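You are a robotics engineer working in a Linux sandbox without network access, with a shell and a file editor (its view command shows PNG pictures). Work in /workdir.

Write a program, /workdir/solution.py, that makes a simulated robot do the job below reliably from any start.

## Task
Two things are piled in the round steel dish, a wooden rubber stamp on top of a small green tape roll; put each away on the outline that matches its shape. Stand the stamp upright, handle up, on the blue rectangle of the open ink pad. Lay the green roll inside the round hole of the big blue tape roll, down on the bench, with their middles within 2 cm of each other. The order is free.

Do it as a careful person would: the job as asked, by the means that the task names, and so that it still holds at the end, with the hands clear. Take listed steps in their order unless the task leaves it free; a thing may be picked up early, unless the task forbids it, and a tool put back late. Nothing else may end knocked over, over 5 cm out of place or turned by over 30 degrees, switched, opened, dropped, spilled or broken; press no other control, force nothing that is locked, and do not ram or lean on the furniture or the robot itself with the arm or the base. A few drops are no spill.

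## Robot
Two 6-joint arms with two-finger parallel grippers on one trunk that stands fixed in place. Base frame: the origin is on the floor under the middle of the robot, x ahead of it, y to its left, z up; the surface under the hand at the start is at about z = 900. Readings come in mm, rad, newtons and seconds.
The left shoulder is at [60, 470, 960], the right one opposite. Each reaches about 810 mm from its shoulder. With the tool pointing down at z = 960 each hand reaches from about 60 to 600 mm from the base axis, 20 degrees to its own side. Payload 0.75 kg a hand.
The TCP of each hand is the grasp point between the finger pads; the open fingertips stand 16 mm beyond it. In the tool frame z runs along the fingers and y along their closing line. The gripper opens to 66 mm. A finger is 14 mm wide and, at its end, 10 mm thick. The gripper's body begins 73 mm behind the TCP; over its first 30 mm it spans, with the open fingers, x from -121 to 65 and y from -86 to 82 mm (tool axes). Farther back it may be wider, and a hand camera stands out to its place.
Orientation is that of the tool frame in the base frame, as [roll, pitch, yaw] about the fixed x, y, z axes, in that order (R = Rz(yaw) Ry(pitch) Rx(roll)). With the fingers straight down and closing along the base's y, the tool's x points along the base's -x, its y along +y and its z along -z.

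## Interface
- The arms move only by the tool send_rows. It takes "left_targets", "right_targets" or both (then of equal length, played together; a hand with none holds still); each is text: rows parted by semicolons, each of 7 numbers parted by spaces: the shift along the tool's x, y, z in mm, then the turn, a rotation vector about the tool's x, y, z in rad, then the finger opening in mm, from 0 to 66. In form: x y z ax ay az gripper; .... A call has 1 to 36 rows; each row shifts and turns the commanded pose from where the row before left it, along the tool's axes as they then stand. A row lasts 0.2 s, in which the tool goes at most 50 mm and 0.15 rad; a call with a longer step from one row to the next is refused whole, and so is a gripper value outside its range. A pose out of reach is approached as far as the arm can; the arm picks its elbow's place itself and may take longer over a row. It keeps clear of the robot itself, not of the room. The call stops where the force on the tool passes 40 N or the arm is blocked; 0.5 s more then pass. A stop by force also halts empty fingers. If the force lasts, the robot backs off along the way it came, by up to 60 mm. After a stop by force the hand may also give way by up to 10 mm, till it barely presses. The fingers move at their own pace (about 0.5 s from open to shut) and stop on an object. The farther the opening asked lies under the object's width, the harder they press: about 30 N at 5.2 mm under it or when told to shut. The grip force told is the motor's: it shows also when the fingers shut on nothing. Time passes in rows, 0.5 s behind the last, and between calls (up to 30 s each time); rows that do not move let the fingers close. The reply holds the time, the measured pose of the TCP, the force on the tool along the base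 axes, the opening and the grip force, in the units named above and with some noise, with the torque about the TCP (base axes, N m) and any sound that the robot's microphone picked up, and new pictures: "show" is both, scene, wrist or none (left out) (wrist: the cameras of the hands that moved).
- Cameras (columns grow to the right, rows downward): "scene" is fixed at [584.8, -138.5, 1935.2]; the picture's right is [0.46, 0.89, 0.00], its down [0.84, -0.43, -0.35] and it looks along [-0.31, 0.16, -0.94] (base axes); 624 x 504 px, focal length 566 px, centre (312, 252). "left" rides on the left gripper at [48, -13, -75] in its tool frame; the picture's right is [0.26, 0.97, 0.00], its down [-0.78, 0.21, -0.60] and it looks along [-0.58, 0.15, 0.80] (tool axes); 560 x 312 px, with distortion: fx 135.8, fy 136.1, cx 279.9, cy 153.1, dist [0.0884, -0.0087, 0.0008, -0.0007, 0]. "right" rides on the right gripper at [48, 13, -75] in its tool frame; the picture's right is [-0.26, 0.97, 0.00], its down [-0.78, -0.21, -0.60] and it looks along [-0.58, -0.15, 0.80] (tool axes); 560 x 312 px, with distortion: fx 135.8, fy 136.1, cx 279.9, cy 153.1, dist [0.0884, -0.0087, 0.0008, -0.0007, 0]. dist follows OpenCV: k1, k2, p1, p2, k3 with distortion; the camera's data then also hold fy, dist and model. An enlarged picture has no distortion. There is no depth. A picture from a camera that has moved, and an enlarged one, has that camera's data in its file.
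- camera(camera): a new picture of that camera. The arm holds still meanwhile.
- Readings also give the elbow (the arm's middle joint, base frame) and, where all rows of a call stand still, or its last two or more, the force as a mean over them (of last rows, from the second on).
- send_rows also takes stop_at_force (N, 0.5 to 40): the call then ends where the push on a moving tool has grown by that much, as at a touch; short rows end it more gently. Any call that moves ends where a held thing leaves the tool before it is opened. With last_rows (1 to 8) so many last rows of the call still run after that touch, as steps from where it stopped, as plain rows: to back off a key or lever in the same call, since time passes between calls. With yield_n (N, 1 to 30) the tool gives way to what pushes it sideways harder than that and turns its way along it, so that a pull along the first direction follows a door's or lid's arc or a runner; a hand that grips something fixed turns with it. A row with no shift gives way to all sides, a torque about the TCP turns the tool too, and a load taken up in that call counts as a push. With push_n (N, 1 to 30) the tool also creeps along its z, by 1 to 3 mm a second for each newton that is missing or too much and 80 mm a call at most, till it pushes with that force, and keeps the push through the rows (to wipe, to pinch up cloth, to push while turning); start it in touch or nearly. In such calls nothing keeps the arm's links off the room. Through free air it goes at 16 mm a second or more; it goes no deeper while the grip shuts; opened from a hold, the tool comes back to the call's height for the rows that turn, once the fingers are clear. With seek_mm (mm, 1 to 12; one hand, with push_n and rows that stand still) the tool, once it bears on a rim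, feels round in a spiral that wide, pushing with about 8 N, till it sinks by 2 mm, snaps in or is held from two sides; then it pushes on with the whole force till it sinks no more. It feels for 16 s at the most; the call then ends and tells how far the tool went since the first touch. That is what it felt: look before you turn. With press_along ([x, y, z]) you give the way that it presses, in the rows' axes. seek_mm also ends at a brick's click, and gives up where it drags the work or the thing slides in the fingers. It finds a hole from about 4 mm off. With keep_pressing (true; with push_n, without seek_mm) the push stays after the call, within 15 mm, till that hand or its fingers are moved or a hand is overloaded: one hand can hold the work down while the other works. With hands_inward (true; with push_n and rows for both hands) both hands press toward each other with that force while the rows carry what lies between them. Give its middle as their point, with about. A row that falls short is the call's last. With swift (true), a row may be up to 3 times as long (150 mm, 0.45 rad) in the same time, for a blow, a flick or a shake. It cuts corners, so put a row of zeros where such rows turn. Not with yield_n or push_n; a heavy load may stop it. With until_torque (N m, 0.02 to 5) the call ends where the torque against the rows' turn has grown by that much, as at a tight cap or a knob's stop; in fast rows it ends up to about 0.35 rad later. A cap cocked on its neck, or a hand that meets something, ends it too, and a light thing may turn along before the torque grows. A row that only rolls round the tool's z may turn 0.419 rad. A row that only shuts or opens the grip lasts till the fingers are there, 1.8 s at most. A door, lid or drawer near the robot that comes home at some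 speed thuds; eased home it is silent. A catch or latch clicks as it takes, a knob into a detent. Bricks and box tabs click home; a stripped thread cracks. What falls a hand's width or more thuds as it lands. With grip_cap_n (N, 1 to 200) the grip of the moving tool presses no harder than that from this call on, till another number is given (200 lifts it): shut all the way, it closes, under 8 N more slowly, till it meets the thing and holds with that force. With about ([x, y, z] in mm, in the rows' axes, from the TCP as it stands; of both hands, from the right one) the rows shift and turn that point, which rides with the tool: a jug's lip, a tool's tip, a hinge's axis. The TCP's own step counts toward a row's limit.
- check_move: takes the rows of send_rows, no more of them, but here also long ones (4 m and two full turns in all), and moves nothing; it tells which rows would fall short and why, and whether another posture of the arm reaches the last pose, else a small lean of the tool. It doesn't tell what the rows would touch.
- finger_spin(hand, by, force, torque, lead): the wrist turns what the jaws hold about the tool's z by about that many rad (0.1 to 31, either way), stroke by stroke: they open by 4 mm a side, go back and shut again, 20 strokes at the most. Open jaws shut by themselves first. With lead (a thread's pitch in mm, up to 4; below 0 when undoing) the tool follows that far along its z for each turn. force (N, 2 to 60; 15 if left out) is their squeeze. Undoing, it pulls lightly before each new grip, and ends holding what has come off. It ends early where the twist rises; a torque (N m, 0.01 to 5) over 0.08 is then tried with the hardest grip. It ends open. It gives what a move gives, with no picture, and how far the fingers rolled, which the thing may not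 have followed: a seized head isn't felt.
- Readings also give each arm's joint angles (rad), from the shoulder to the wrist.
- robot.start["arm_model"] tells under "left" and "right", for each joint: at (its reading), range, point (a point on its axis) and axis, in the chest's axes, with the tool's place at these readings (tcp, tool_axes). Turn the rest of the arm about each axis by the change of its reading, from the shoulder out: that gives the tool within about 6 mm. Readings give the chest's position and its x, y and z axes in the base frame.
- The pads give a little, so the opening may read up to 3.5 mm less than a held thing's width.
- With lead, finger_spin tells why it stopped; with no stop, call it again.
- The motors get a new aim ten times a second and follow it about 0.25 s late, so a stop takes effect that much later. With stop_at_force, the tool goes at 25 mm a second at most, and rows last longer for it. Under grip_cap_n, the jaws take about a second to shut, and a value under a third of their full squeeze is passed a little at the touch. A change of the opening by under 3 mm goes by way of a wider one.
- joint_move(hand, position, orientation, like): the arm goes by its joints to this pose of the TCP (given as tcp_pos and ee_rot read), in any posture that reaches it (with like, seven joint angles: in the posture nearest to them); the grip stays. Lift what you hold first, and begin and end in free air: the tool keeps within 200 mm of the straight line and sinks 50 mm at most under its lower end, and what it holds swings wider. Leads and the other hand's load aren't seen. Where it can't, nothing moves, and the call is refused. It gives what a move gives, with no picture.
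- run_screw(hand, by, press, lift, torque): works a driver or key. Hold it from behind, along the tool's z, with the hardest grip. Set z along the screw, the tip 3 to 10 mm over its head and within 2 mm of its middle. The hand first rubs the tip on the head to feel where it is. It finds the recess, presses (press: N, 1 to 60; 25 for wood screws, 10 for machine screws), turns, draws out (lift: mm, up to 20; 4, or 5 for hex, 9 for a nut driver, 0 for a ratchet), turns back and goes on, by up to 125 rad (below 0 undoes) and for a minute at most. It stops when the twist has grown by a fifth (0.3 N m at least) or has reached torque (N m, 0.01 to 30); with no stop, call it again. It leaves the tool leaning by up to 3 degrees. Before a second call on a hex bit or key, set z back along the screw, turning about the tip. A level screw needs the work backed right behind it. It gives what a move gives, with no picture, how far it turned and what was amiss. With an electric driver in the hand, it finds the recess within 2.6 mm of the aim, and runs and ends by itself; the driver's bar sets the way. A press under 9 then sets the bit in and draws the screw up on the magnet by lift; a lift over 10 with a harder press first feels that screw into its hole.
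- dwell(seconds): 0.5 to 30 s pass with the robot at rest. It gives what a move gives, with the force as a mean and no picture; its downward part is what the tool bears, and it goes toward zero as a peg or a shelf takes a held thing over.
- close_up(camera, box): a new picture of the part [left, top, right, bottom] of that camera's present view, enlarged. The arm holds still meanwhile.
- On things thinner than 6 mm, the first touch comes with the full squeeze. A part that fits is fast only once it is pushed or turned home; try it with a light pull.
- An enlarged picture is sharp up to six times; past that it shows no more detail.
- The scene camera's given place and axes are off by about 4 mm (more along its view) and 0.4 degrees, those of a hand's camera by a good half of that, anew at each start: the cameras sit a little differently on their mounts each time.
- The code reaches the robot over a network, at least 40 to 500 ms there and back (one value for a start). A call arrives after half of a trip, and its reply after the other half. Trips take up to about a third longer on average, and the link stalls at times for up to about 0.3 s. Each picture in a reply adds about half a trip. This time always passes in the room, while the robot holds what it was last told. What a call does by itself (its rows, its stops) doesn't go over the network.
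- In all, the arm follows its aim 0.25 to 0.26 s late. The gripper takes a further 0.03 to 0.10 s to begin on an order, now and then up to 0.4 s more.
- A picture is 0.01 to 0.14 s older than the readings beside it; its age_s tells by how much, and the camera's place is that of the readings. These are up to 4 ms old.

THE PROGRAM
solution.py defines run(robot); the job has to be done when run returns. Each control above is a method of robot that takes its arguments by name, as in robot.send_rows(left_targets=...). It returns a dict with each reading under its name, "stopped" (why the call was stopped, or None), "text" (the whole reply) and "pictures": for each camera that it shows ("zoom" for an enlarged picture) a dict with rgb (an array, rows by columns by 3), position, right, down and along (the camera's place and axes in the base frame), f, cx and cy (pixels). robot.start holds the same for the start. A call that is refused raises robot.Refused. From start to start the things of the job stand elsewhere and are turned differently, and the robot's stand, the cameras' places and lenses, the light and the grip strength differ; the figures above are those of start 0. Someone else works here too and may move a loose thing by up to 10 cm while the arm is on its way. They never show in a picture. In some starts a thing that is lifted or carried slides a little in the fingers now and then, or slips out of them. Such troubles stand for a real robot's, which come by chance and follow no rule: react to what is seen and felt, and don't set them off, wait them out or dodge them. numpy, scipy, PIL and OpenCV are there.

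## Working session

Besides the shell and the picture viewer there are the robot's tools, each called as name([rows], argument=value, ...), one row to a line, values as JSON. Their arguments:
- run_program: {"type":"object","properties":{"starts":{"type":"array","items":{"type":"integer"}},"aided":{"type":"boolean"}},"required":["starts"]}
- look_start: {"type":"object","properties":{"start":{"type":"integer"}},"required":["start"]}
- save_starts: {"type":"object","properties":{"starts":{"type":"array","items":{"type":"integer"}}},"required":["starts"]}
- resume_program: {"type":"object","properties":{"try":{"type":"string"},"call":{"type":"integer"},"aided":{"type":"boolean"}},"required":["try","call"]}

Start 0 reads:
clock: 0.0
left_tcp_pos: [257.6, 133.9, 1153.5]
left_ee_rot: [3.131, -0.005, 3.14]
left_ft_force: [0.5, -0.1, -0.2]
left_torque: [0.01, 0.02, 0.01]
left_width: 66.3
left_gripper_force: 0.2
left_joint angles: [1.038, 0.182, 0.0, 1.018, 0.0, 1.955, 1.037]
left_elbow: [117.9, 371.9, 1241.9]
right_tcp_pos: [273.3, -98.2, 1153.5]
right_ee_rot: [-3.131, -0.003, 3.142]
right_ft_force: [0.3, 0.0, 0.1]
right_torque: [0.04, 0.01, 0.02]
right_width: 66.0
right_gripper_force: 0.1
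right_joint angles: [1.051, 0.365, 0.0, 0.744, -0.002, 2.046, 1.049]
right_elbow: [140.4, -329.1, 1216.7]
chest position: [-0.1, -0.1, 959.9]
chest axes: [[1.0, -0.0002, 0.0], [0.0002, 1.0, 0.0], [0.0, 0.0, 1.0]]
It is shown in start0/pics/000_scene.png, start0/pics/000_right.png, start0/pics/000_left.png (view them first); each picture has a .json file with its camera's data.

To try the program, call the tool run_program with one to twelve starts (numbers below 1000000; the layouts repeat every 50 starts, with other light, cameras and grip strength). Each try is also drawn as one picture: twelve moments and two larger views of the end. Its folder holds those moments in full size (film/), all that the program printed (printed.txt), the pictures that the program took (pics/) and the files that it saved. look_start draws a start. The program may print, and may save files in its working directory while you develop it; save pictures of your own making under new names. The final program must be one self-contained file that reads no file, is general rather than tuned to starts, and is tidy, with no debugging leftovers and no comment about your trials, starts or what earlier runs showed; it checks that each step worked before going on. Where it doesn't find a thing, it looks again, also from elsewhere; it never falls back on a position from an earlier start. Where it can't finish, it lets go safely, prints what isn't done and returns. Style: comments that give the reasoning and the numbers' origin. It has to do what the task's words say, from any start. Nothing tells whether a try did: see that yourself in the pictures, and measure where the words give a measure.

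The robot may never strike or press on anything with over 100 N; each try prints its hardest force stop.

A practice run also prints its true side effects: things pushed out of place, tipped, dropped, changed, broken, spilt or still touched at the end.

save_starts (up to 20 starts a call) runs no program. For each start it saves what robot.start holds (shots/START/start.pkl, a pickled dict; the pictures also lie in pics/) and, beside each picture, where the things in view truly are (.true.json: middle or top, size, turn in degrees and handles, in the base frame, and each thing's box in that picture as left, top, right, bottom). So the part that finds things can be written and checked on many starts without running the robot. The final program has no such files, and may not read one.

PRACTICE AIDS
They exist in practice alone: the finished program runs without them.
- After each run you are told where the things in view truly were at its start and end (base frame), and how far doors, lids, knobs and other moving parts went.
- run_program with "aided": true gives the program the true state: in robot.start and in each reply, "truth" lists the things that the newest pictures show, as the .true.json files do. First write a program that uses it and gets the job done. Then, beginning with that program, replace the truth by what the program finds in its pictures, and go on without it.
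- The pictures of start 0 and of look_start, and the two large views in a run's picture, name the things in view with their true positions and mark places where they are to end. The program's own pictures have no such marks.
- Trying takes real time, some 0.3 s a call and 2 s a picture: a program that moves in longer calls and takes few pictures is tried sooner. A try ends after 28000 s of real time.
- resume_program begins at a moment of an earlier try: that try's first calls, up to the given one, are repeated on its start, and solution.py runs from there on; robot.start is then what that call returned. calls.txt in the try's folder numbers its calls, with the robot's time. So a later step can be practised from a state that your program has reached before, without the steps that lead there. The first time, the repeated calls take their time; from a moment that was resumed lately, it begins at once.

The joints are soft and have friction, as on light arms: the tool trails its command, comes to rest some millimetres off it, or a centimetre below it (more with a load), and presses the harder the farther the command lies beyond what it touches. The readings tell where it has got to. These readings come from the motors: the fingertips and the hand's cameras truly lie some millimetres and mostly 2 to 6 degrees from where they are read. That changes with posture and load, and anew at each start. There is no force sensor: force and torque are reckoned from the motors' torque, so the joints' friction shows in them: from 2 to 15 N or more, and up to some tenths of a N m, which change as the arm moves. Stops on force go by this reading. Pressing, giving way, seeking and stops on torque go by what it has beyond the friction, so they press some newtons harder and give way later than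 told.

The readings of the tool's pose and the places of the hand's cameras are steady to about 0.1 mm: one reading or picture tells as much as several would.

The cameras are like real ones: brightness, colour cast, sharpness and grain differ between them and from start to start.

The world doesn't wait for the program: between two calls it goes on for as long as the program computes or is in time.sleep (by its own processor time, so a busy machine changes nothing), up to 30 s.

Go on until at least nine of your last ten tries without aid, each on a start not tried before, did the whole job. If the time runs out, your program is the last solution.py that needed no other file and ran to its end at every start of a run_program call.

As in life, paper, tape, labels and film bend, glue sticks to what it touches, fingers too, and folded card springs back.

```bash
cd /workdir; ls -laR . | head -50; cat start0/pics/*.json; nproc; free -g; python3 -c "import numpy, scipy, cv2, PIL; print(numpy.__version__, scipy.__version__, cv2.__version__, PIL.__version__)"; pip list 2>/dev/null
```

```text
.:
total 16
drwxr-xr-x  4 agent agent 4096 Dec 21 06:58 .
drwxr-xr-x 22 root  root  4096 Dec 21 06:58 ..
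drwxr-xr-x  2 agent agent 4096 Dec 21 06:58 pics
drwxr-xr-x  3 agent agent 4096 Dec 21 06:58 start0

./pics:
total 8
drwxr-xr-x 2 agent agent 4096 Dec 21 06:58 .
drwxr-xr-x 4 agent agent 4096 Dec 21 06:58 ..

./start0:
total 12
drwxr-xr-x 3 agent agent 4096 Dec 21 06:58 .
drwxr-xr-x 4 agent agent 4096 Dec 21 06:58 ..
drwxr-xr-x 2 agent agent 4096 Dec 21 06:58 pics

./start0/pics:
total 912
drwxr-xr-x 2 agent agent   4096 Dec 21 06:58 .
drwxr-xr-x 3 agent agent   4096 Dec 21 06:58 ..
-rw-r--r-- 1 agent agent    274 Jan  1  1970 000_left.json
-rw-r--r-- 1 agent agent 235567 Jan  1  1970 000_left.png
-rw-r--r-- 1 agent agent    277 Jan  1  1970 000_right.json
-rw-r--r-- 1 agent agent 240281 Jan  1  1970 000_right.png
-rw-r--r-- 1 agent agent    195 Jan  1  1970 000_scene.json
-rw-r--r-- 1 agent agent 431305 Jan  1  1970 000_scene.png
{"position": [209.5, 120.8, 1228.4], "right": [-0.2536, 0.9672, 0.0103], "down": [0.779, 0.1979, 0.5949], "along": [0.5734, 0.1589, -0.8037], "f": 135.8, "cx": 279.9, "cy": 153.1, "fy": 136.1, "dist": [0.0884, -0.0087, 0.0008, -0.0007, 0], "model": "radial", "age_s": 0.026}{"position": [226.5, -84.4, 1228.7], "right": [0.2566, 0.9665, -0.0112], "down": [0.7778, -0.1995, 0.5961], "along": [0.5739, -0.1617, -0.8029], "f": 135.8, "cx": 279.9, "cy": 153.1, "fy": 136.1, "dist": [0.0884, -0.0087, 0.0008, -0.0007, 0], "model": "radial", "age_s": 0.035}{"position": [584.8, -138.5, 1935.2], "right": [0.4557, 0.8902, 0.0], "down": [0.8354, -0.4276, -0.3454], "along": [-0.3074, 0.1574, -0.9385], "f": 565.9, "cx": 312.0, "cy": 252.0, "age_s": 0.07}2
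               total        used        free      shared  buff/cache   available
Mem:               3           0           3           0           0           3
Swap:              0           0           0
2.3.5 1.16.1 4.12.0 12.3.0
```

View /workdir/start0/pics/000_scene.png

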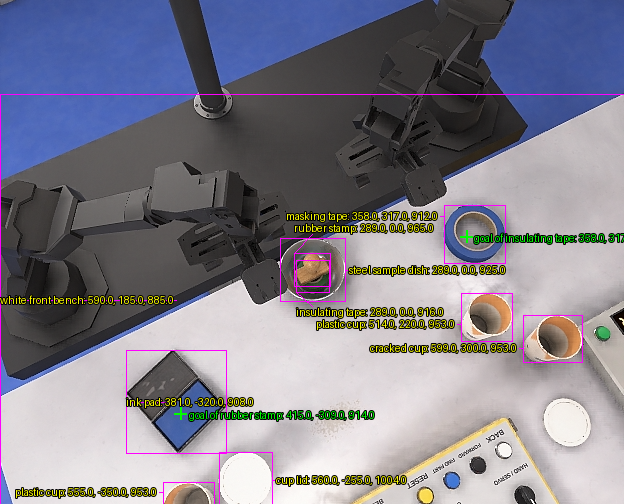

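View /workdir/start0/pics/000_right.png

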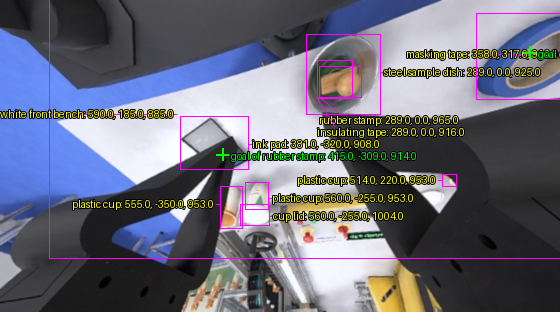

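View /workdir/start0/pics/000_left.png

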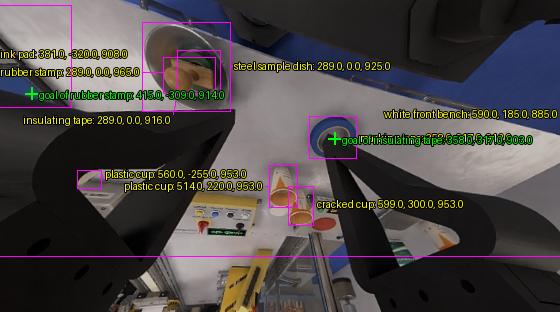

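save_starts(starts=[0,1,2,3,4,5,6,7,8,9,10,11,12,13,14,15,16,17,18,19])

```text
shots/0: start.pkl, pics/000_scene.true.json, pics/000_right.true.json, pics/000_left.true.json
shots/1: start.pkl, pics/000_scene.true.json, pics/000_right.true.json, pics/000_left.true.json
shots/2: start.pkl, pics/000_scene.true.json, pics/000_right.true.json, pics/000_left.true.json
shots/3: start.pkl, pics/000_scene.true.json, pics/000_right.true.json, pics/000_left.true.json
shots/4: start.pkl, pics/000_scene.true.json, pics/000_right.true.json, pics/000_left.true.json
shots/5: start.pkl, pics/000_scene.true.json, pics/000_right.true.json, pics/000_left.true.json
shots/6: start.pkl, pics/000_scene.true.json, pics/000_right.true.json, pics/000_left.true.json
shots/7: start.pkl, pics/000_scene.true.json, pics/000_right.true.json, pics/000_left.true.json
shots/8: start.pkl, pics/000_scene.true.json, pics/000_right.true.json, pics/000_left.true.json
shots/9: start.pkl, pics/000_scene.true.json, pics/000_right.true.json, pics/000_left.true.json
shots/10: start.pkl, pics/000_scene.true.json, pics/000_right.true.json, pics/000_left.true.json
shots/11: start.pkl, pics/000_scene.true.json, pics/000_right.true.json, pics/000_left.true.json
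shots/12: start.pkl, pics/000_scene.true.json, pics/000_right.true.json, pics/000_left.true.json
shots/13: start.pkl, pics/000_scene.true.json, pics/000_right.true.json, pics/000_left.true.json
shots/14: start.pkl, pics/000_scene.true.json, pics/000_right.true.json, pics/000_left.true.json
shots/15: start.pkl, pics/000_scene.true.json, pics/000_right.true.json, pics/000_left.true.json
shots/16: start.pkl, pics/000_scene.true.json, pics/000_right.true.json, pics/000_left.true.json
shots/17: start.pkl, pics/000_scene.true.json, pics/000_right.true.json, pics/000_left.true.json
shots/18: start.pkl, pics/000_scene.true.json, pics/000_right.true.json, pics/000_left.true.json
shots/19: start.pkl, pics/000_scene.true.json, pics/000_right.true.json, pics/000_left.true.json
```

look_start(start=1)

```text
clock: 0.0
left_tcp_pos: [317.1, 273.3, 1154.1]
left_ee_rot: [3.135, -0.005, 3.14]
left_ft_force: [-0.1, -0.8, -0.1]
left_torque: [0.01, 0.01, -0.01]
left_width: 66.2
left_gripper_force: 0.0
left_joint angles: [0.653, -0.066, 0.0, 1.33, -0.002, 1.887, 0.651]
left_elbow: [89.7, 445.2, 1261.8]
right_tcp_pos: [300.4, -470.0, 1158.7]
right_ee_rot: [-3.14, -0.005, 3.138]
right_ft_force: [0.0, 0.8, -0.8]
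right_torque: [0.03, -0.06, 0.0]
right_width: 66.1
right_gripper_force: 0.1
right_joint angles: [0.0, -0.337, 0.0, 1.585, -0.002, 1.901, 0.002]
right_elbow: [18.1, -469.0, 1264.1]
chest position: [-0.1, 0.0, 960.1]
chest axes: [[1.0, 0.0, 0.0], [0.0, 1.0, 0.0], [0.0, 0.0, 1.0]]
pictures: runs/002_start1/pics/000_scene.png, runs/002_start1/pics/000_right.png, runs/002_start1/pics/000_left.png
```

```bash
cd /workdir; ls shots/0 shots/0/pics; cat shots/0/pics/000_scene.true.json; echo; python3 -c "
import pickle, pprint
d=pickle.load(open('shots/0/start.pkl','rb'))
for k,v in d.items():
    if k=='pictures':
        for c,p in v.items(): print(c,{a:(b if a!='rgb' else b.shape) for a,b in p.items()})
    else: print(k, v)
"
```

```text
shots/0:
pics
start.pkl

shots/0/pics:
000_left.json
000_left.png
000_left.true.json
000_right.json
000_right.png
000_right.true.json
000_scene.json
000_scene.png
000_scene.true.json
{"time_s": 0.0, "things": [{"name": "rubber stamp", "centre": [289.0, 0.0, 965.0], "size": [62.0, 32.0, 78.0], "yaw": -90.0, "tilt": 0, "foot_top_z": [926.0, 1004.0], "handles": [[289.0, 0.0, 987.0]], "box": [294, 253, 330, 286]}, {"name": "ink pad", "top": [415.0, -309.0, 914.0], "size": [96.0, 58.0], "yaw": 108.0}, {"name": "insulating tape", "centre": [289.0, 0.0, 916.0], "size": [62.0, 62.0, 19.0], "yaw": -90.0, "tilt": 0, "foot_top_z": [907.0, 926.0], "box": [296, 260, 329, 292]}, {"name": "white front bench", "centre": [590.0, 185.0, 885.0], "size": [1630.0, 720.0, 30.0], "yaw": -90.0, "tilt": 0, "foot_top_z": [870.0, 900.0], "box": [0, 94, 624, 504]}, {"name": "steel sample dish", "centre": [289.0, 0.0, 925.0], "size": [120.0, 117.0, 51.0], "yaw": -90.0, "tilt": 0, "foot_top_z": [900.0, 951.0], "box": [280, 238, 345, 301]}, {"name": "masking tape", "centre":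 [358.0, 317.0, 912.0], "size": [112.0, 112.0, 25.0], "yaw": -90.0, "tilt": 0, "foot_top_z": [900.0, 925.0], "box": [444, 205, 505, 263]}, {"name": "plastic cup", "centre": [514.0, 220.0, 953.0], "size": [71.0, 71.0, 105.0], "yaw": -105.0, "tilt": 0, "foot_top_z": [900.0, 1005.0], "box": [461, 293, 512, 341]}, {"name": "ink pad", "centre": [381.0, -320.0, 908.0], "size": [110.0, 144.0, 16.0], "yaw": 108.0, "tilt": 0, "foot_top_z": [900.0, 916.0], "box": [126, 350, 226, 453]}, {"name": "cup lid", "centre": [560.0, -255.0, 1004.0], "size": [81.0, 81.0, 9.0], "yaw": -85.0, "tilt": 0, "foot_top_z": [999.0, 1008.0], "box": [219, 452, 272, 504]}, {"name": "plastic cup", "centre": [560.0, -255.0, 953.0], "size": [71.0, 71.0, 105.0], "yaw": -85.0, "tilt": 0, "foot_top_z": [900.0, 1005.0]}, {"name": "plastic cup", "centre": [555.0, -350.0, 953.0], "size": [71.0, 71.0, 105.0], "yaw": -65.0, "tilt": 0, "foot_top_z": [900.0, 1005.0], "box": [163, 482, 214, 504]}, {"name": "cracked cup", "centre": [599.0, 300.0, 953.0], "size": [71.0, 71.0, 105.0], "yaw": -85.0, "tilt": 0, "foot_top_z": [900.0, 1005.0], "box": [523, 315, 582, 362]}]}
stopped None
text clock: 0.0
left_tcp_pos: [257.6, 133.9, 1153.5]
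left_ee_rot: [3.131, -0.005, 3.14]
left_ft_force: [0.5, -0.1, -0.2]
left_torque: [0.01, 0.02, 0.01]
left_width: 66.3
left_gripper_force: 0.2
left_joint angles: [1.038, 0.182, 0.0, 1.018, 0.0, 1.955, 1.037]
left_elbow: [117.9, 371.9, 1241.9]
right_tcp_pos: [273.3, -98.2, 1153.5]
right_ee_rot: [-3.131, -0.003, 3.142]
right_ft_force: [0.3, 0.0, 0.1]
right_torque: [0.04, 0.01, 0.02]
right_width: 66.0
right_gripper_force: 0.1
right_joint angles: [1.051, 0.365, 0.0, 0.744, -0.002, 2.046, 1.049]
right_elbow: [140.4, -329.1, 1216.7]
chest position: [-0.1, -0.1, 959.9]
chest axes: [[1.0, -0.0002, 0.0], [0.0002, 1.0, 0.0], [0.0, 0.0, 1.0]]
clock 0.0
left_tcp_pos [257.6, 133.9, 1153.5]
left_ee_rot [3.131, -0.005, 3.14]
left_ft_force [0.5, -0.1, -0.2]
left_torque [0.01, 0.02, 0.01]
left_width 66.3
left_gripper_force 0.2
left_joint angles [1.038, 0.182, 0.0, 1.018, 0.0, 1.955, 1.037]
left_elbow [117.9, 371.9, 1241.9]
right_tcp_pos [273.3, -98.2, 1153.5]
right_ee_rot [-3.131, -0.003, 3.142]
right_ft_force [0.3, 0.0, 0.1]
right_torque [0.04, 0.01, 0.02]
right_width 66.0
right_gripper_force 0.1
right_joint angles [1.051, 0.365, 0.0, 0.744, -0.002, 2.046, 1.049]
right_elbow [140.4, -329.1, 1216.7]
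chest position [-0.1, -0.1, 959.9]
chest axes [[1.0, -0.0002, 0.0], [0.0002, 1.0, 0.0], [0.0, 0.0, 1.0]]
scene {'position': array([ 584.8, -138.5, 1935.2]), 'right': array([0.4557, 0.8902, 0.    ]), 'down': array([ 0.8354, -0.4276, -0.3454]), 'along': array([-0.3074,  0.1574, -0.9385]), 'f': 565.9, 'cx': 312.0, 'cy': 252.0, 'age_s': 0.07, 'rgb': (504, 624, 3)}
right {'position': array([ 226.5,  -84.4, 1228.7]), 'right': array([ 0.2566,  0.9665, -0.0112]), 'down': array([ 0.7778, -0.1995,  0.5961]), 'along': array([ 0.5739, -0.1617, -0.8029]), 'f': 135.8, 'cx': 279.9, 'cy': 153.1, 'fy': 136.1, 'dist': array([ 0.0884, -0.0087,  0.0008, -0.0007,  0.    ]), 'model': 'radial', 'age_s': 0.035, 'rgb': (312, 560, 3)}
left {'position': array([ 209.5,  120.8, 1228.4]), 'right': array([-0.2536,  0.9672,  0.0103]), 'down': array([0.779 , 0.1979, 0.5949]), 'along': array([ 0.5734,  0.1589, -0.8037]), 'f': 135.8, 'cx': 279.9, 'cy': 153.1, 'fy': 136.1, 'dist': array([ 0.0884, -0.0087,  0.0008, -0.0007,  0.    ]), 'model': 'radial', 'age_s': 0.026, 'rgb': (312, 560, 3)}
arm_model {'left': {'at': [1.03917, 0.18117, 0.0, 1.01805, 0.00017, 1.9539, 1.03673], 'range': [[-3.05433, 3.05433], [-1.81514, 1.22173], [0.0, 0.0], [0.03491, 3.10669], [-3.05433, 3.05433], [-1.8326, 2.19911], [-3.05433, 3.05433]], 'point': [[60.0, 470.0, -48.0], [60.0, 470.0, 0.0], [60.0, 470.0, 0.0], [117.1, 372.9, 284.4], [211.5, 212.3, 357.0], [258.8, 132.0, 393.3], [258.1, 133.0, 288.6]], 'axis': [[0.0, 0.0, -1.0], [0.862, 0.5069, 0.0], [0.0, 0.0, 0.0], [0.862, 0.5069, 0.0], [-0.4723, 0.8032, -0.3631], [0.8621, 0.5068, -0.0002], [0.006, -0.0098, 0.9999]], 'slides': [False, False, False, False, False, False, False], 'tcp': [257.6, 133.9, 193.6], 'tool_axes': [[-1.0, 0.0017, 0.0052], [0.0017, 1.0, 0.0098], [-0.0052,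 0.0098, -0.9999]]}, 'right': {'at': [1.05034, 0.36442, 0.0, 0.74351, -0.00087, 2.04518, 1.04877], 'range': [[-3.05433, 3.05433], [-1.81514, 1.22173], [0.0, 0.0], [0.03491, 3.10669], [-3.05433, 3.05433], [-1.8326, 2.19911], [-3.05433, 3.05433]], 'point': [[60.0, -470.0, -48.1], [60.0, -470.0, 0.0], [60.0, -470.0, 0.0], [140.8, -329.0, 259.1], [229.8, -173.7, 348.4], [274.3, -96.1, 393.1], [273.8, -97.2, 288.3]], 'axis': [[0.0, 0.0, 1.0], [-0.8676, 0.4973, 0.0], [0.0, 0.0, 0.0], [-0.8676, 0.4973, 0.0], [0.4449, 0.7763, 0.4466], [-0.8674, 0.4976, -0.0008], [-0.005, -0.0103, -0.9999]], 'slides': [False, False, False, False, False, False, False], 'tcp': [273.4, -98.2, 193.3], 'tool_axes': [[-1.0, -0.0004, 0.0042], [-0.0004, 0.9999, -0.0103], [-0.0042, -0.0103, -0.9999]]}}
```

save_starts(starts=[20,21,22,23,24,25,26,27,28,29,30,31,32,33,34,35,36,37,38,39])

```text
shots/20: start.pkl, pics/000_scene.true.json, pics/000_right.true.json, pics/000_left.true.json
shots/21: start.pkl, pics/000_scene.true.json, pics/000_right.true.json, pics/000_left.true.json
shots/22: start.pkl, pics/000_scene.true.json, pics/000_right.true.json, pics/000_left.true.json
shots/23: start.pkl, pics/000_scene.true.json, pics/000_right.true.json, pics/000_left.true.json
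shots/24: start.pkl, pics/000_scene.true.json, pics/000_right.true.json, pics/000_left.true.json
shots/25: start.pkl, pics/000_scene.true.json, pics/000_right.true.json, pics/000_left.true.json
shots/26: start.pkl, pics/000_scene.true.json, pics/000_right.true.json, pics/000_left.true.json
shots/27: start.pkl, pics/000_scene.true.json, pics/000_right.true.json, pics/000_left.true.json
shots/28: start.pkl, pics/000_scene.true.json, pics/000_right.true.json, pics/000_left.true.json
shots/29: start.pkl, pics/000_scene.true.json, pics/000_right.true.json, pics/000_left.true.json
shots/30: start.pkl, pics/000_scene.true.json, pics/000_right.true.json, pics/000_left.true.json
shots/31: start.pkl, pics/000_scene.true.json, pics/000_right.true.json, pics/000_left.true.json
shots/32: start.pkl, pics/000_scene.true.json, pics/000_right.true.json, pics/000_left.true.json
shots/33: start.pkl, pics/000_scene.true.json, pics/000_right.true.json, pics/000_left.true.json
shots/34: start.pkl, pics/000_scene.true.json, pics/000_right.true.json, pics/000_left.true.json
shots/35: start.pkl, pics/000_scene.true.json, pics/000_right.true.json, pics/000_left.true.json
shots/36: start.pkl, pics/000_scene.true.json, pics/000_right.true.json, pics/000_left.true.json
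shots/37: start.pkl, pics/000_scene.true.json, pics/000_right.true.json, pics/000_left.true.json
shots/38: start.pkl, pics/000_scene.true.json, pics/000_right.true.json, pics/000_left.true.json
shots/39: start.pkl, pics/000_scene.true.json, pics/000_right.true.json, pics/000_left.true.json
```

```bash
cd /workdir; mkdir -p dev; cat > dev/summary.py <<'E'
import json,pickle,numpy as np
for s in range(40):
    t=json.load(open(f'shots/{s}/pics/000_scene.true.json'))['things']
    d=pickle.load(open(f'shots/{s}/start.pkl','rb'))
    def g(n,k='centre'):
        r=[x for x in t if x['name']==n and k in x]
        return r[0] if r else None
    o=[]
    for n,k in [('rubber stamp','centre'),('insulating tape','centre'),('steel sample dish','centre'),('ink pad','top'),('masking tape','centre')]:
        x=g(n,k)
        o.append(f"{n[:5]} {[int(a) for a in x[k]]} {[int(a) for a in x['size']]} y{int(x['yaw'])}" if x else n+' NONE')
    print(s,' | '.join(o))
print()
for s in range(40):
    t=json.load(open(f'shots/{s}/pics/000_scene.true.json'))['things']
    d=pickle.load(open(f'shots/{s}/start.pkl','rb'))
    print(s,d['left_tcp_pos'],d['right_tcp_pos'],d['scene']['position'],d['scene']['f'],d['left']['f'],[(x['name'][:9],[int(a) for a in x['centre']]) for x in t if x['name'] not in('rubber stamp','insulating tape','steel sample dish','ink pad','masking tape')][:3])
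E
python3 dev/summary.py
python3 -c "
from PIL import Image
for k in range(2):
    im=Image.new('RGB',(624*3,504*3))
    for i in range(9):
        im.paste(Image.open(f'shots/{k*9+i}/pics/000_scene.png'),((i%3)*624,(i//3)*504))
    im.save(f'dev/m{k}.png')
"
```

```text
0 rubbe [289, 0, 965] [62, 32, 78] y-90 | insul [289, 0, 916] [62, 62, 19] y-90 | steel [289, 0, 925] [120, 117, 51] y-90 | ink p [415, -309, 914] [96, 58] y108 | maski [358, 317, 912] [112, 112, 25] y-90
1 rubbe [413, 50, 965] [62, 32, 78] y-90 | insul [413, 50, 916] [62, 62, 19] y-90 | steel [413, 50, 925] [120, 117, 51] y-90 | ink p [382, -113, 914] [96, 58] y170 | maski [337, 361, 912] [112, 112, 25] y-90
2 rubbe [396, 0, 965] [62, 32, 78] y-90 | insul [396, 0, 916] [62, 62, 19] y-90 | steel [396, 0, 925] [120, 117, 51] y-90 | ink p [437, -361, 914] [96, 58] y-26 | maski [413, 356, 912] [112, 112, 25] y-90
3 rubbe [410, -36, 965] [62, 32, 78] y-90 | insul [410, -36, 916] [62, 62, 19] y-90 | steel [410, -36, 925] [120, 117, 51] y-90 | ink p [399, -351, 914] [96, 58] y163 | maski [338, 313, 912] [112, 112, 25] y-90
4 rubbe [360, -43, 965] [62, 32, 78] y-90 | insul [360, -43, 916] [62, 62, 19] y-90 | steel [360, -43, 925] [120, 117, 51] y-90 | ink p [372, -232, 914] [96, 58] y-154 | maski [367, 224, 912] [112, 112, 25] y-90
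5 rubbe [360, -57, 965] [62, 32, 78] y-90 | insul [360, -57, 916] [62, 62, 19] y-90 | steel [360, -57, 925] [120, 117, 51] y-90 | ink p [276, -357, 914] [96, 58] y-7 | maski [427, 250, 912] [112, 112, 25] y-90
6 rubbe [421, 0, 965] [62, 32, 78] y-90 | insul [421, 0, 916] [62, 62, 19] y-90 | steel [421, 0, 925] [120, 117, 51] y-90 | ink p [324, -178, 914] [96, 58] y-95 | maski [344, 218, 912] [112, 112, 25] y-90
7 rubbe [307, -50, 965] [62, 32, 78] y-90 | insul [307, -50, 916] [62, 62, 19] y-90 | steel [307, -50, 925] [120, 117, 51] y-90 | ink p [287, -330, 914] [96, 58] y-118 | maski [322, 143, 912] [112, 112, 25] y-90
8 rubbe [329, -50, 965] [62, 32, 78] y-90 | insul [329, -50, 916] [62, 62, 19] y-90 | steel [329, -50, 925] [120, 117, 51] y-90 | ink p [268, -358, 914] [96, 58] y-46 | maski [340, 160, 912] [112, 112, 25] y-90
9 rubbe [410, -55, 965] [62, 32, 78] y-90 | insul [410, -55, 916] [62, 62, 19] y-90 | steel [410, -55, 925] [120, 117, 51] y-90 | ink p [500, -224, 914] [96, 58] y71 | maski [428, 266, 912] [112, 112, 25] y-90
10 rubbe [289, 50, 965] [62, 32, 78] y-90 | insul [289, 50, 916] [62, 62, 19] y-90 | steel [289, 50, 925] [120, 117, 51] y-90 | ink p [352, -217, 914] [96, 58] y-77 | maski [382, 275, 912] [112, 112, 25] y-90
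11 rubbe [338, 50, 965] [62, 32, 78] y-90 | insul [338, 50, 916] [62, 62, 19] y-90 | steel [338, 50, 925] [120, 117, 51] y-90 | ink p [358, -210, 914] [96, 58] y163 | maski [325, 301, 912] [112, 112, 25] y-90
12 rubbe [465, -50, 965] [62, 32, 78] y-90 | insul [465, -50, 916] [62, 62, 19] y-90 | steel [465, -50, 925] [120, 117, 51] y-90 | ink p [507, -294, 914] [96, 58] y172 | maski [469, 238, 912] [112, 112, 25] y-90
13 rubbe [360, 29, 965] [62, 32, 78] y-90 | insul [360, 29, 916] [62, 62, 19] y-90 | steel [360, 29, 925] [120, 117, 51] y-90 | ink p [290, -195, 914] [96, 58] y-14 | maski [440, 288, 912] [112, 112, 25] y-90
14 rubbe [417, 50, 965] [62, 32, 78] y-90 | insul [417, 50, 916] [62, 62, 19] y-90 | steel [417, 50, 925] [120, 117, 51] y-90 | ink p [393, -127, 914] [96, 58] y176 | maski [281, 261, 912] [112, 112, 25] y-90
15 rubbe [412, 50, 965] [62, 32, 78] y-90 | insul [412, 50, 916] [62, 62, 19] y-90 | steel [412, 50, 925] [120, 117, 51] y-90 | ink p [385, -162, 914] [96, 58] y163 | maski [504, 373, 912] [112, 112, 25] y-90
16 rubbe [360, -46, 965] [62, 32, 78] y-90 | insul [360, -46, 916] [62, 62, 19] y-90 | steel [360, -46, 925] [120, 117, 51] y-90 | ink p [260, -343, 914] [96, 58] y-99 | maski [349, 306, 912] [112, 112, 25] y-90
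17 rubbe [463, -50, 965] [62, 32, 78] y-90 | insul [463, -50, 916] [62, 62, 19] y-90 | steel [463, -50, 925] [120, 117, 51] y-90 | ink p [334, -298, 914] [96, 58] y-160 | maski [364, 277, 912] [112, 112, 25] y-90
18 rubbe [311, 0, 965] [62, 32, 78] y-90 | insul [311, 0, 916] [62, 62, 19] y-90 | steel [311, 0, 925] [120, 117, 51] y-90 | ink p [358, -208, 914] [96, 58] y149 | maski [282, 334, 912] [112, 112, 25] y-90
19 rubbe [360, 35, 965] [62, 32, 78] y-90 | insul [360, 35, 916] [62, 62, 19] y-90 | steel [360, 35, 925] [120, 117, 51] y-90 | ink p [402, -294, 914] [96, 58] y-20 | maski [319, 411, 912] [112, 112, 25] y-90
20 rubbe [460, 50, 965] [62, 32, 78] y-90 | insul [460, 50, 916] [62, 62, 19] y-90 | steel [460, 50, 925] [120, 117, 51] y-90 | ink p [431, -261, 914] [96, 58] y70 | maski [557, 398, 912] [112, 112, 25] y-90
21 rubbe [410, -51, 965] [62, 32, 78] y-90 | insul [410, -51, 916] [62, 62, 19] y-90 | steel [410, -51, 925] [120, 117, 51] y-90 | ink p [468, -253, 914] [96, 58] y48 | maski [388, 270, 912] [112, 112, 25] y-90
22 rubbe [317, 0, 965] [62, 32, 78] y-90 | insul [317, 0, 916] [62, 62, 19] y-90 | steel [317, 0, 925] [120, 117, 51] y-90 | ink p [407, -246, 914] [96, 58] y-5 | maski [337, 275, 912] [112, 112, 25] y-90
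23 rubbe [419, 50, 965] [62, 32, 78] y-90 | insul [419, 50, 916] [62, 62, 19] y-90 | steel [419, 50, 925] [120, 117, 51] y-90 | ink p [408, -236, 914] [96, 58] y129 | maski [520, 310, 912] [112, 112, 25] y-90
24 rubbe [360, 34, 965] [62, 32, 78] y-90 | insul [360, 34, 916] [62, 62, 19] y-90 | steel [360, 34, 925] [120, 117, 51] y-90 | ink p [381, -277, 914] [96, 58] y124 | maski [430, 346, 912] [112, 112, 25] y-90
25 rubbe [410, 21, 965] [62, 32, 78] y-90 | insul [410, 21, 916] [62, 62, 19] y-90 | steel [410, 21, 925] [120, 117, 51] y-90 | ink p [476, -243, 914] [96, 58] y79 | maski [504, 254, 912] [112, 112, 25] y-90
26 rubbe [367, 0, 965] [62, 32, 78] y-90 | insul [367, 0, 916] [62, 62, 19] y-90 | steel [367, 0, 925] [120, 117, 51] y-90 | ink p [447, -167, 914] [96, 58] y154 | maski [321, 314, 912] [112, 112, 25] y-90
27 rubbe [411, 50, 965] [62, 32, 78] y-90 | insul [411, 50, 916] [62, 62, 19] y-90 | steel [411, 50, 925] [120, 117, 51] y-90 | ink p [279, -245, 914] [96, 58] y-104 | maski [507, 323, 912] [112, 112, 25] y-90
28 rubbe [360, 41, 965] [62, 32, 78] y-90 | insul [360, 41, 916] [62, 62, 19] y-90 | steel [360, 41, 925] [120, 117, 51] y-90 | ink p [378, -227, 914] [96, 58] y172 | maski [422, 374, 912] [112, 112, 25] y-90
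29 rubbe [410, 0, 965] [62, 32, 78] y-90 | insul [410, 0, 916] [62, 62, 19] y-90 | steel [410, 0, 925] [120, 117, 51] y-90 | ink p [466, -301, 914] [96, 58] y58 | maski [388, 214, 912] [112, 112, 25] y-90
30 rubbe [360, -35, 965] [62, 32, 78] y-90 | insul [360, -35, 916] [62, 62, 19] y-90 | steel [360, -35, 925] [120, 117, 51] y-90 | ink p [391, -234, 914] [96, 58] y19 | maski [332, 274, 912] [112, 112, 25] y-90
31 rubbe [437, -50, 965] [62, 32, 78] y-90 | insul [437, -50, 916] [62, 62, 19] y-90 | steel [437, -50, 925] [120, 117, 51] y-90 | ink p [413, -394, 914] [96, 58] y51 | maski [539, 222, 912] [112, 112, 25] y-90
32 rubbe [325, -100, 965] [62, 32, 78] y-90 | insul [325, -100, 916] [62, 62, 19] y-90 | steel [325, -100, 925] [120, 117, 51] y-90 | ink p [427, -394, 914] [96, 58] y16 | maski [307, 191, 912] [112, 112, 25] y-90
33 rubbe [393, 0, 965] [62, 32, 78] y-90 | insul [393, 0, 916] [62, 62, 19] y-90 | steel [393, 0, 925] [120, 117, 51] y-90 | ink p [337, -179, 914] [96, 58] y87 | maski [440, 194, 912] [112, 112, 25] y-90
34 rubbe [360, 30, 965] [62, 32, 78] y-90 | insul [360, 30, 916] [62, 62, 19] y-90 | steel [360, 30, 925] [120, 117, 51] y-90 | ink p [408, -360, 914] [96, 58] y3 | maski [382, 233, 912] [112, 112, 25] y-90
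35 rubbe [388, -50, 965] [62, 32, 78] y-90 | insul [388, -50, 916] [62, 62, 19] y-90 | steel [388, -50, 925] [120, 117, 51] y-90 | ink p [390, -282, 914] [96, 58] y101 | maski [274, 222, 912] [112, 112, 25] y-90
36 rubbe [362, 0, 965] [62, 32, 78] y-90 | insul [362, 0, 916] [62, 62, 19] y-90 | steel [362, 0, 925] [120, 117, 51] y-90 | ink p [357, -354, 914] [96, 58] y12 | maski [388, 246, 912] [112, 112, 25] y-90
37 rubbe [335, 0, 965] [62, 32, 78] y-90 | insul [335, 0, 916] [62, 62, 19] y-90 | steel [335, 0, 925] [120, 117, 51] y-90 | ink p [272, -159, 914] [96, 58] y-152 | maski [389, 261, 912] [112, 112, 25] y-90
38 rubbe [399, -50, 965] [62, 32, 78] y-90 | insul [399, -50, 916] [62, 62, 19] y-90 | steel [399, -50, 925] [120, 117, 51] y-90 | ink p [379, -262, 914] [96, 58] y-11 | maski [424, 183, 912] [112, 112, 25] y-90
39 rubbe [426, 0, 965] [62, 32, 78] y-90 | insul [426, 0, 916] [62, 62, 19] y-90 | steel [426, 0, 925] [120, 117, 51] y-90 | ink p [460, -232, 914] [96, 58] y31 | maski [385, 238, 912] [112, 112, 25] y-90
Traceback (most recent call last):
  File "/workdir/dev/summary.py", line 17, in <module>
    print(s,d['left_tcp_pos'],d['right_tcp_pos'],d['scene']['position'],d['scene']['f'],d['left']['f'],[(x['name'][:9],[int(a) for a in x['centre']]) for x in t if x['name'] not in('rubber stamp','insulating tape','steel sample dish','ink pad','masking tape')][:3])
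                                                 ~^^^^^^^^^
KeyError: 'scene'
```

View /workdir/dev/m0.png

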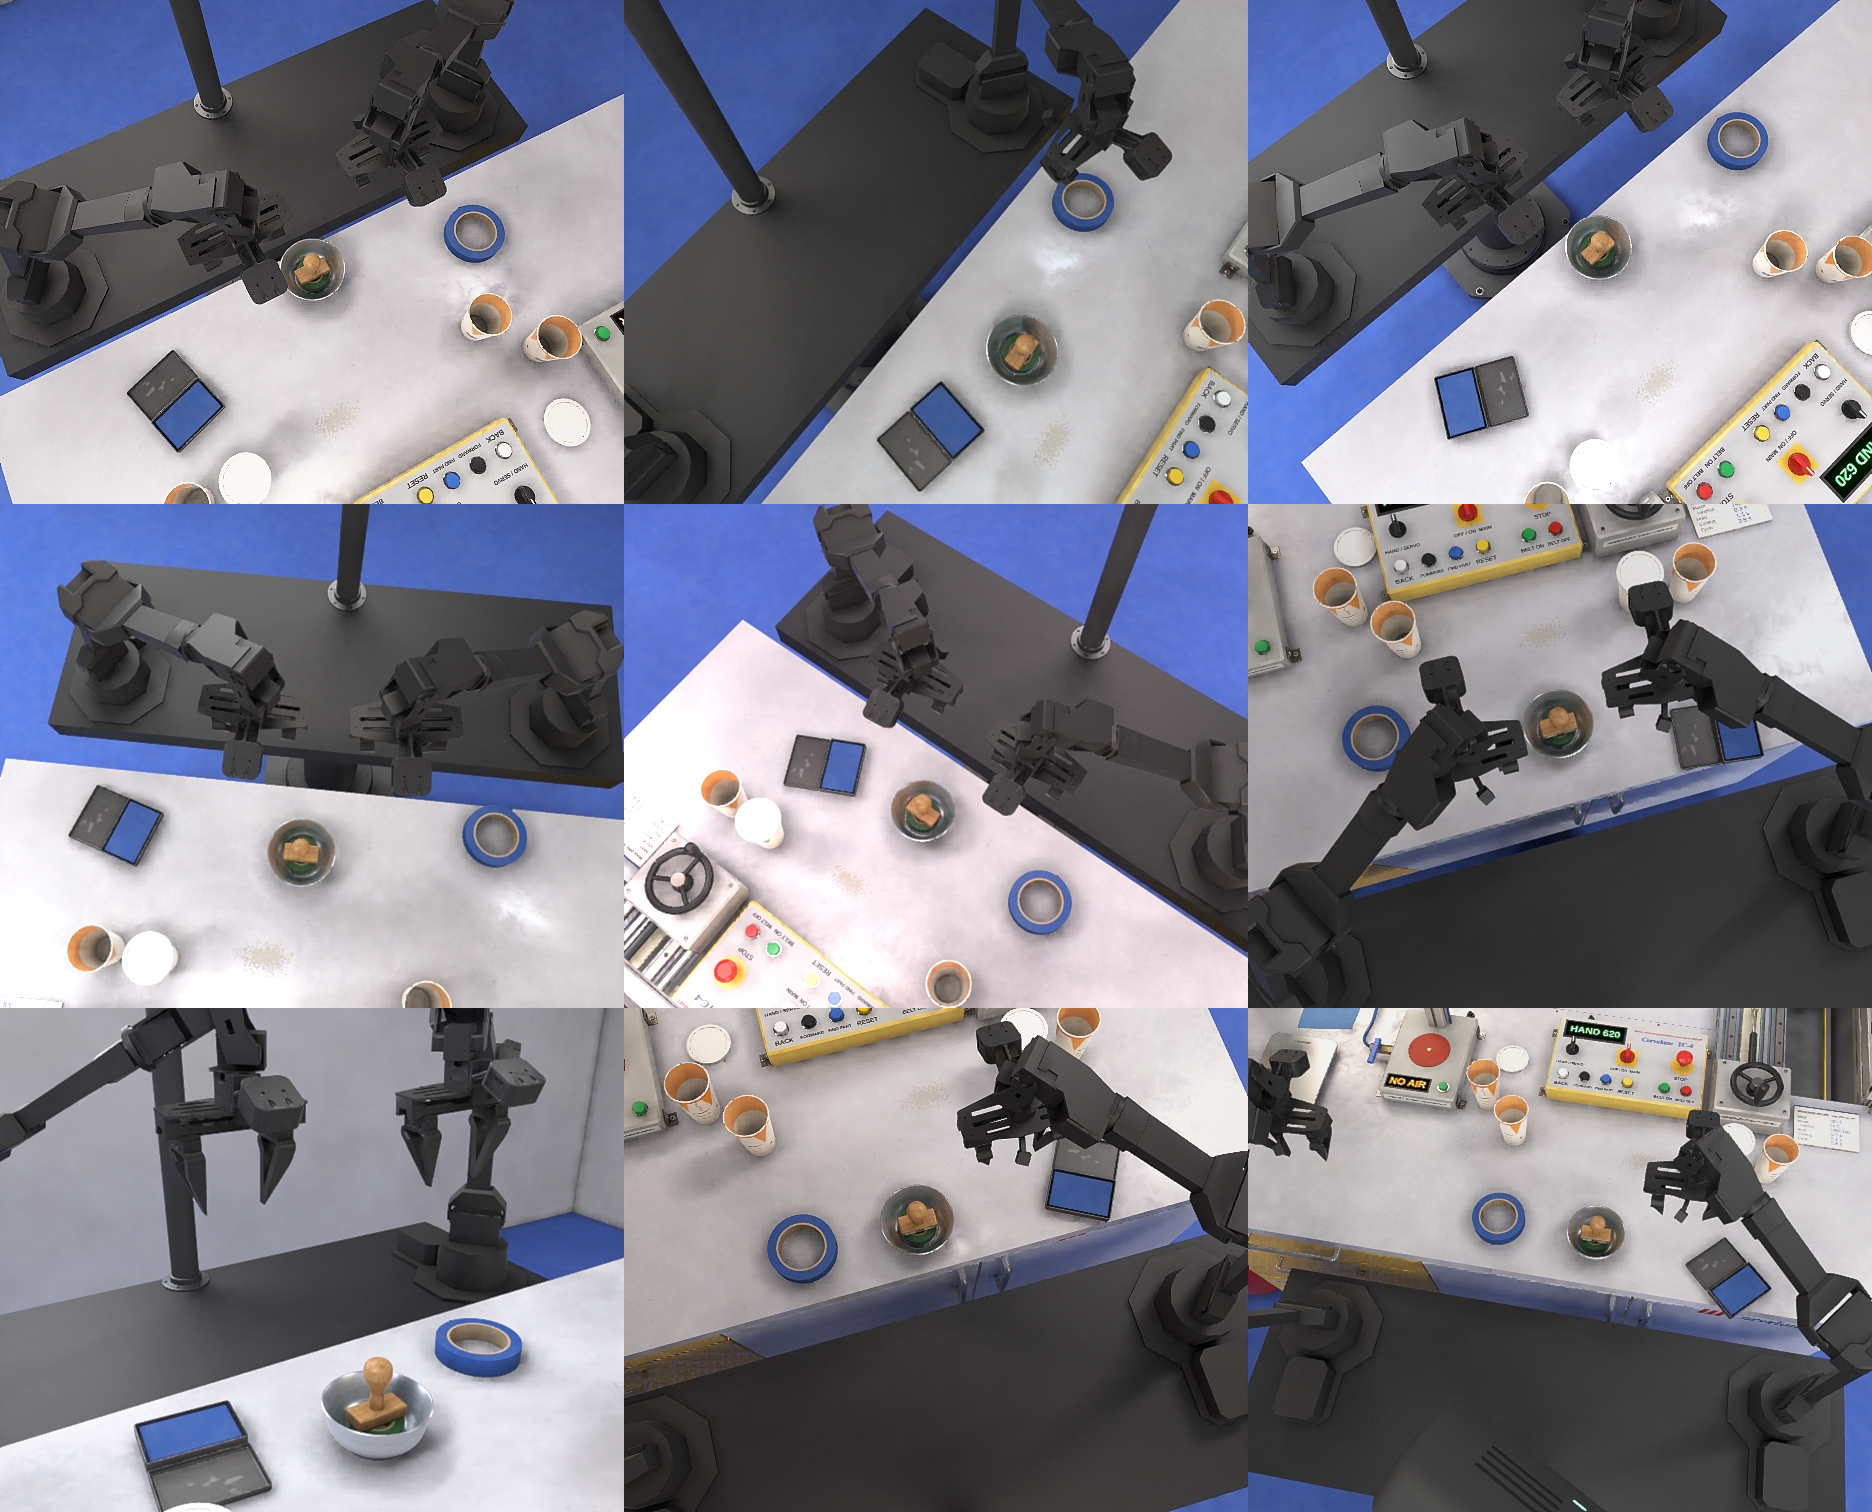

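```bash
cd /workdir; cat > dev/summary.py <<'E'
import json,pickle,numpy as np
for s in range(40):
    t=json.load(open(f'shots/{s}/pics/000_scene.true.json'))['things']
    d=pickle.load(open(f'shots/{s}/start.pkl','rb')); p=d['pictures']
    print(s,np.int32(d['left_tcp_pos']),np.int32(d['right_tcp_pos']),np.int32(p['scene']['position']),np.round(p['scene']['along'],2),p['scene']['f'],p['scene']['rgb'].shape,p['left']['f'],p['left']['rgb'].shape,[(x['name'][:5],[int(a) for a in x['centre'][:2]]) for x in t if x['name'] in('plastic cup',)][:3])
E
python3 dev/summary.py
python3 -c "
from PIL import Image
im=Image.new('RGB',(312*6,252*5))
for i in range(30):
    im.paste(Image.open(f'shots/{10+i}/pics/000_scene.png').resize((312,252),Image.LANCZOS),((i%6)*312,(i//6)*252))
im.save(f'dev/m1.png')
"
```

```text
0 [ 257  133 1153] [ 273  -98 1153] [ 584 -138 1935] [-0.31  0.16 -0.94] 565.9 (504, 624, 3) 135.8 (312, 560, 3) [('plast', [514, 220]), ('plast', [560, -255]), ('plast', [555, -350])]
1 [ 317  273 1154] [ 300 -470 1158] [ 450 -218 1957] [-0.23  0.29 -0.93] 614.9 (504, 624, 3) 135.8 (312, 560, 3) [('plast', [555, -300]), ('plast', [638, 270])]
2 [ 268  110 1153] [ 262 -124 1154] [ 555 -229 1971] [-0.19  0.17 -0.97] 589.6 (504, 624, 3) 135.8 (312, 560, 3) [('plast', [621, 220])]
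3 [ 272  101 1153] [ 267 -114 1153] [ 580    5 1960] [-0.32 -0.04 -0.95] 577.3 (504, 624, 3) 135.8 (312, 560, 3) [('plast', [610, -255]), ('plast', [635, 184])]
4 [ 270  105 1153] [ 263 -120 1153] [ 675  220 2176] [-0.31 -0.23 -0.92] 692.4 (504, 624, 3) 135.8 (312, 560, 3) [('plast', [585, 177]), ('plast', [560, -255]), ('plast', [555, -350])]
5 [ 277   85 1153] [ 304 -181 1154] [  95   18 1957] [ 0.2  -0.06 -0.98] 619.1 (504, 624, 3) 135.8 (312, 560, 3) [('plast', [560, -255]), ('plast', [555, -350]), ('plast', [585, 163])]
6 [ 308  174 1153] [ 278  -84 1152] [ 891 -345 1362] [-0.8   0.45 -0.4 ] 655.7 (504, 624, 3) 135.8 (312, 560, 3) [('plast', [560, -255]), ('plast', [646, 220]), ('plast', [555, -350])]
7 [ 300  470 1158] [ 303 -183 1154] [ -40   23 2013] [ 0.26 -0.07 -0.96] 692.4 (504, 624, 3) 135.8 (312, 560, 3) [('plast', [560, -305]), ('plast', [555, -400]), ('plast', [532, 170])]
8 [ 300  470 1158] [ 298 -190 1154] [-143  -52 1985] [ 0.36  0.06 -0.93] 552.9 (504, 624, 3) 135.8 (312, 560, 3) [('plast', [560, -305]), ('plast', [555, -400]), ('plast', [554, 170])]
9 [ 278   84 1153] [ 267 -112 1153] [ 517 -122 1923] [-0.15  0.2  -0.97] 493.2 (504, 624, 3) 135.8 (312, 560, 3) [('plast', [610, -255]), ('plast', [635, 165])]
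10 [ 261  126 1153] [ 271 -101 1153] [ 547  189 2218] [-0.22 -0.18 -0.96] 692.4 (504, 624, 3) 135.8 (312, 560, 3) [('plast', [514, 270]), ('plast', [560, -205]), ('plast', [555, -300])]
11 [ 299  190 1153] [ 280  -77 1152] [ 411  -21 1912] [-0.2   0.08 -0.98] 645.4 (504, 624, 3) 135.8 (312, 560, 3) [('plast', [563, 270]), ('plast', [610, -205]), ('plast', [605, -300])]
12 [ 280   77 1152] [ 308 -174 1153] [ 374  236 1911] [-0.03 -0.3  -0.95] 572.4 (504, 624, 3) 135.8 (312, 560, 3) []
13 [ 264  119 1153] [ 270 -104 1153] [ 468  -73 2229] [-0.17  0.1  -0.98] 692.4 (504, 624, 3) 135.8 (312, 560, 3) [('plast', [560, -255]), ('plast', [585, 249]), ('plast', [555, -350])]
14 [ 292  199 1154] [ 276  -88 1152] [ 492  173 2219] [-0.22 -0.1  -0.97] 692.4 (504, 624, 3) 135.8 (312, 560, 3) [('plast', [560, -205]), ('plast', [555, -300]), ('plast', [642, 270])]
15 [ 257  133 1179] [ 300 -470 1158] [ 400  828 1389] [-0.04 -0.91 -0.41] 630.8 (504, 624, 3) 135.8 (312, 560, 3) [('plast', [555, -300]), ('plast', [560, -205])]
16 [ 277   84 1153] [ 264 -117 1153] [ 338  812 1388] [-0.11 -0.92 -0.38] 681.2 (504, 624, 3) 135.8 (312, 560, 3) [('plast', [560, -255]), ('plast', [585, 174]), ('plast', [555, -350])]
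17 [ 274   94 1152] [ 260 -127 1153] [ 554 -143 1897] [-0.24  0.14 -0.96] 692.4 (504, 624, 3) 135.8 (312, 560, 3) [('plast', [610, -305])]
18 [ 309  173 1153] [ 268 -110 1152] [ -66  185 1895] [ 0.3  -0.12 -0.95] 673.8 (504, 624, 3) 135.8 (312, 560, 3) [('plast', [536, 220]), ('plast', [560, -255]), ('plast', [555, -350])]
19 [ 287  207 1153] [ 300 -470 1158] [   6 -396 2310] [ 0.2   0.34 -0.92] 692.4 (504, 624, 3) 135.8 (312, 560, 3) [('plast', [555, -350]), ('plast', [585, 255]), ('plast', [560, -255])]
20 [ 292  200 1153] [ 275  -91 1153] [ 666 -291 2242] [-0.22  0.26 -0.94] 692.4 (504, 624, 3) 135.8 (312, 560, 3) [('plast', [610, -205]), ('plast', [605, -300]), ('plast', [685, 270])]
21 [ 281   74 1152] [ 263 -120 1153] [ 310 -220 1935] [ 0.02  0.27 -0.96] 577.1 (504, 624, 3) 135.8 (312, 560, 3) [('plast', [610, -255]), ('plast', [635, 169])]
22 [ 272  100 1153] [ 265 -116 1153] [ 462  -71 1924] [-0.19  0.15 -0.97] 529.5 (504, 624, 3) 135.8 (312, 560, 3) [('plast', [542, 220]), ('plast', [560, -255]), ('plast', [555, -350])]
23 [ 254  139 1153] [ 300 -470 1158] [ 582 -225 1958] [-0.23  0.25 -0.94] 622.9 (504, 624, 3) 135.8 (312, 560, 3) [('plast', [555, -300]), ('plast', [560, -205])]
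24 [ 265  117 1153] [ 267 -111 1153] [ 347   -1 1976] [-0.06  0.05 -1.  ] 582.9 (504, 624, 3) 135.8 (312, 560, 3) [('plast', [560, -255]), ('plast', [585, 254]), ('plast', [555, -350])]
25 [ 261  126 1153] [ 273  -96 1152] [ 549 -232 1880] [-0.19  0.25 -0.95] 544.0 (504, 624, 3) 135.8 (312, 560, 3) [('plast', [610, -205]), ('plast', [605, -300]), ('plast', [635, 241])]
26 [ 296  194 1154] [ 269 -105 1153] [ 600  397 2201] [-0.28 -0.27 -0.92] 692.4 (504, 624, 3) 135.8 (312, 560, 3) [('plast', [592, 220]), ('plast', [610, -255])]
27 [ 266  116 1154] [ 274  -95 1152] [ 517 -148 1913] [-0.25  0.2  -0.95] 518.2 (504, 624, 3) 135.8 (312, 560, 3) [('plast', [560, -205]), ('plast', [555, -300]), ('plast', [636, 270])]
28 [ 306  178 1153] [ 278  -82 1152] [ 708  255 2209] [-0.34 -0.15 -0.93] 692.4 (504, 624, 3) 135.8 (312, 560, 3) [('plast', [585, 261]), ('plast', [560, -255]), ('plast', [555, -350])]
29 [ 265  118 1152] [ 259 -130 1154] [ 428  746 1379] [-0.21 -0.91 -0.37] 692.4 (504, 624, 3) 135.8 (312, 560, 3) [('plast', [635, 220])]
30 [ 263  122 1153] [ 309 -173 1154] [ 509 -222 1876] [-0.23  0.3  -0.93] 491.2 (504, 624, 3) 135.8 (312, 560, 3) [('plast', [560, -255]), ('plast', [555, -350]), ('plast', [585, 185])]
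31 [ 272   99 1153] [ 254 -139 1180] [ 609 -328 1908] [-0.25  0.26 -0.93] 535.2 (504, 624, 3) 135.8 (312, 560, 3) [('plast', [560, -305]), ('plast', [662, 170])]
32 [ 299  469 1157] [ 271 -228 1154] [ 446  148 2063] [-0.17 -0.18 -0.97] 625.4 (504, 624, 3) 135.8 (312, 560, 3) [('plast', [560, -355]), ('plast', [555, -450])]
33 [ 276   88 1152] [ 276  -90 1153] [ 456 -146 2188] [-0.13  0.12 -0.98] 692.4 (504, 624, 3) 135.8 (312, 560, 3) [('plast', [560, -255]), ('plast', [618, 220]), ('plast', [555, -350])]
34 [ 272  100 1153] [ 270 -104 1153] [ 663 -285 2241] [-0.27  0.2  -0.94] 692.4 (504, 624, 3) 135.8 (312, 560, 3) [('plast', [560, -255]), ('plast', [585, 250]), ('plast', [555, -350])]
35 [ 269  107 1153] [ 310 -170 1153] [ 426  -39 2299] [-0.17  0.02 -0.99] 692.4 (504, 624, 3) 135.8 (312, 560, 3) [('plast', [560, -305]), ('plast', [555, -400]), ('plast', [613, 170])]
36 [ 279   81 1152] [ 260 -128 1153] [ 897  431 1446] [-0.74 -0.5  -0.45] 615.4 (504, 624, 3) 135.8 (312, 560, 3) [('plast', [587, 220]), ('plast', [610, -255])]
37 [ 263  122 1153] [ 266 -114 1153] [-103   98 2188] [ 0.3  -0.05 -0.95] 692.4 (504, 624, 3) 135.8 (312, 560, 3) [('plast', [560, 220]), ('plast', [560, -255]), ('plast', [555, -350])]
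38 [ 300  470 1179] [ 297 -193 1182] [ 739  102 2272] [-0.37 -0.01 -0.93] 692.4 (504, 624, 3) 135.8 (312, 560, 3) [('plast', [560, -305]), ('plast', [555, -400])]
39 [ 264  119 1152] [ 262 -122 1153] [ 469 -304 1869] [-0.16  0.29 -0.94] 570.1 (504, 624, 3) 135.8 (312, 560, 3) [('plast', [651, 220])]
```

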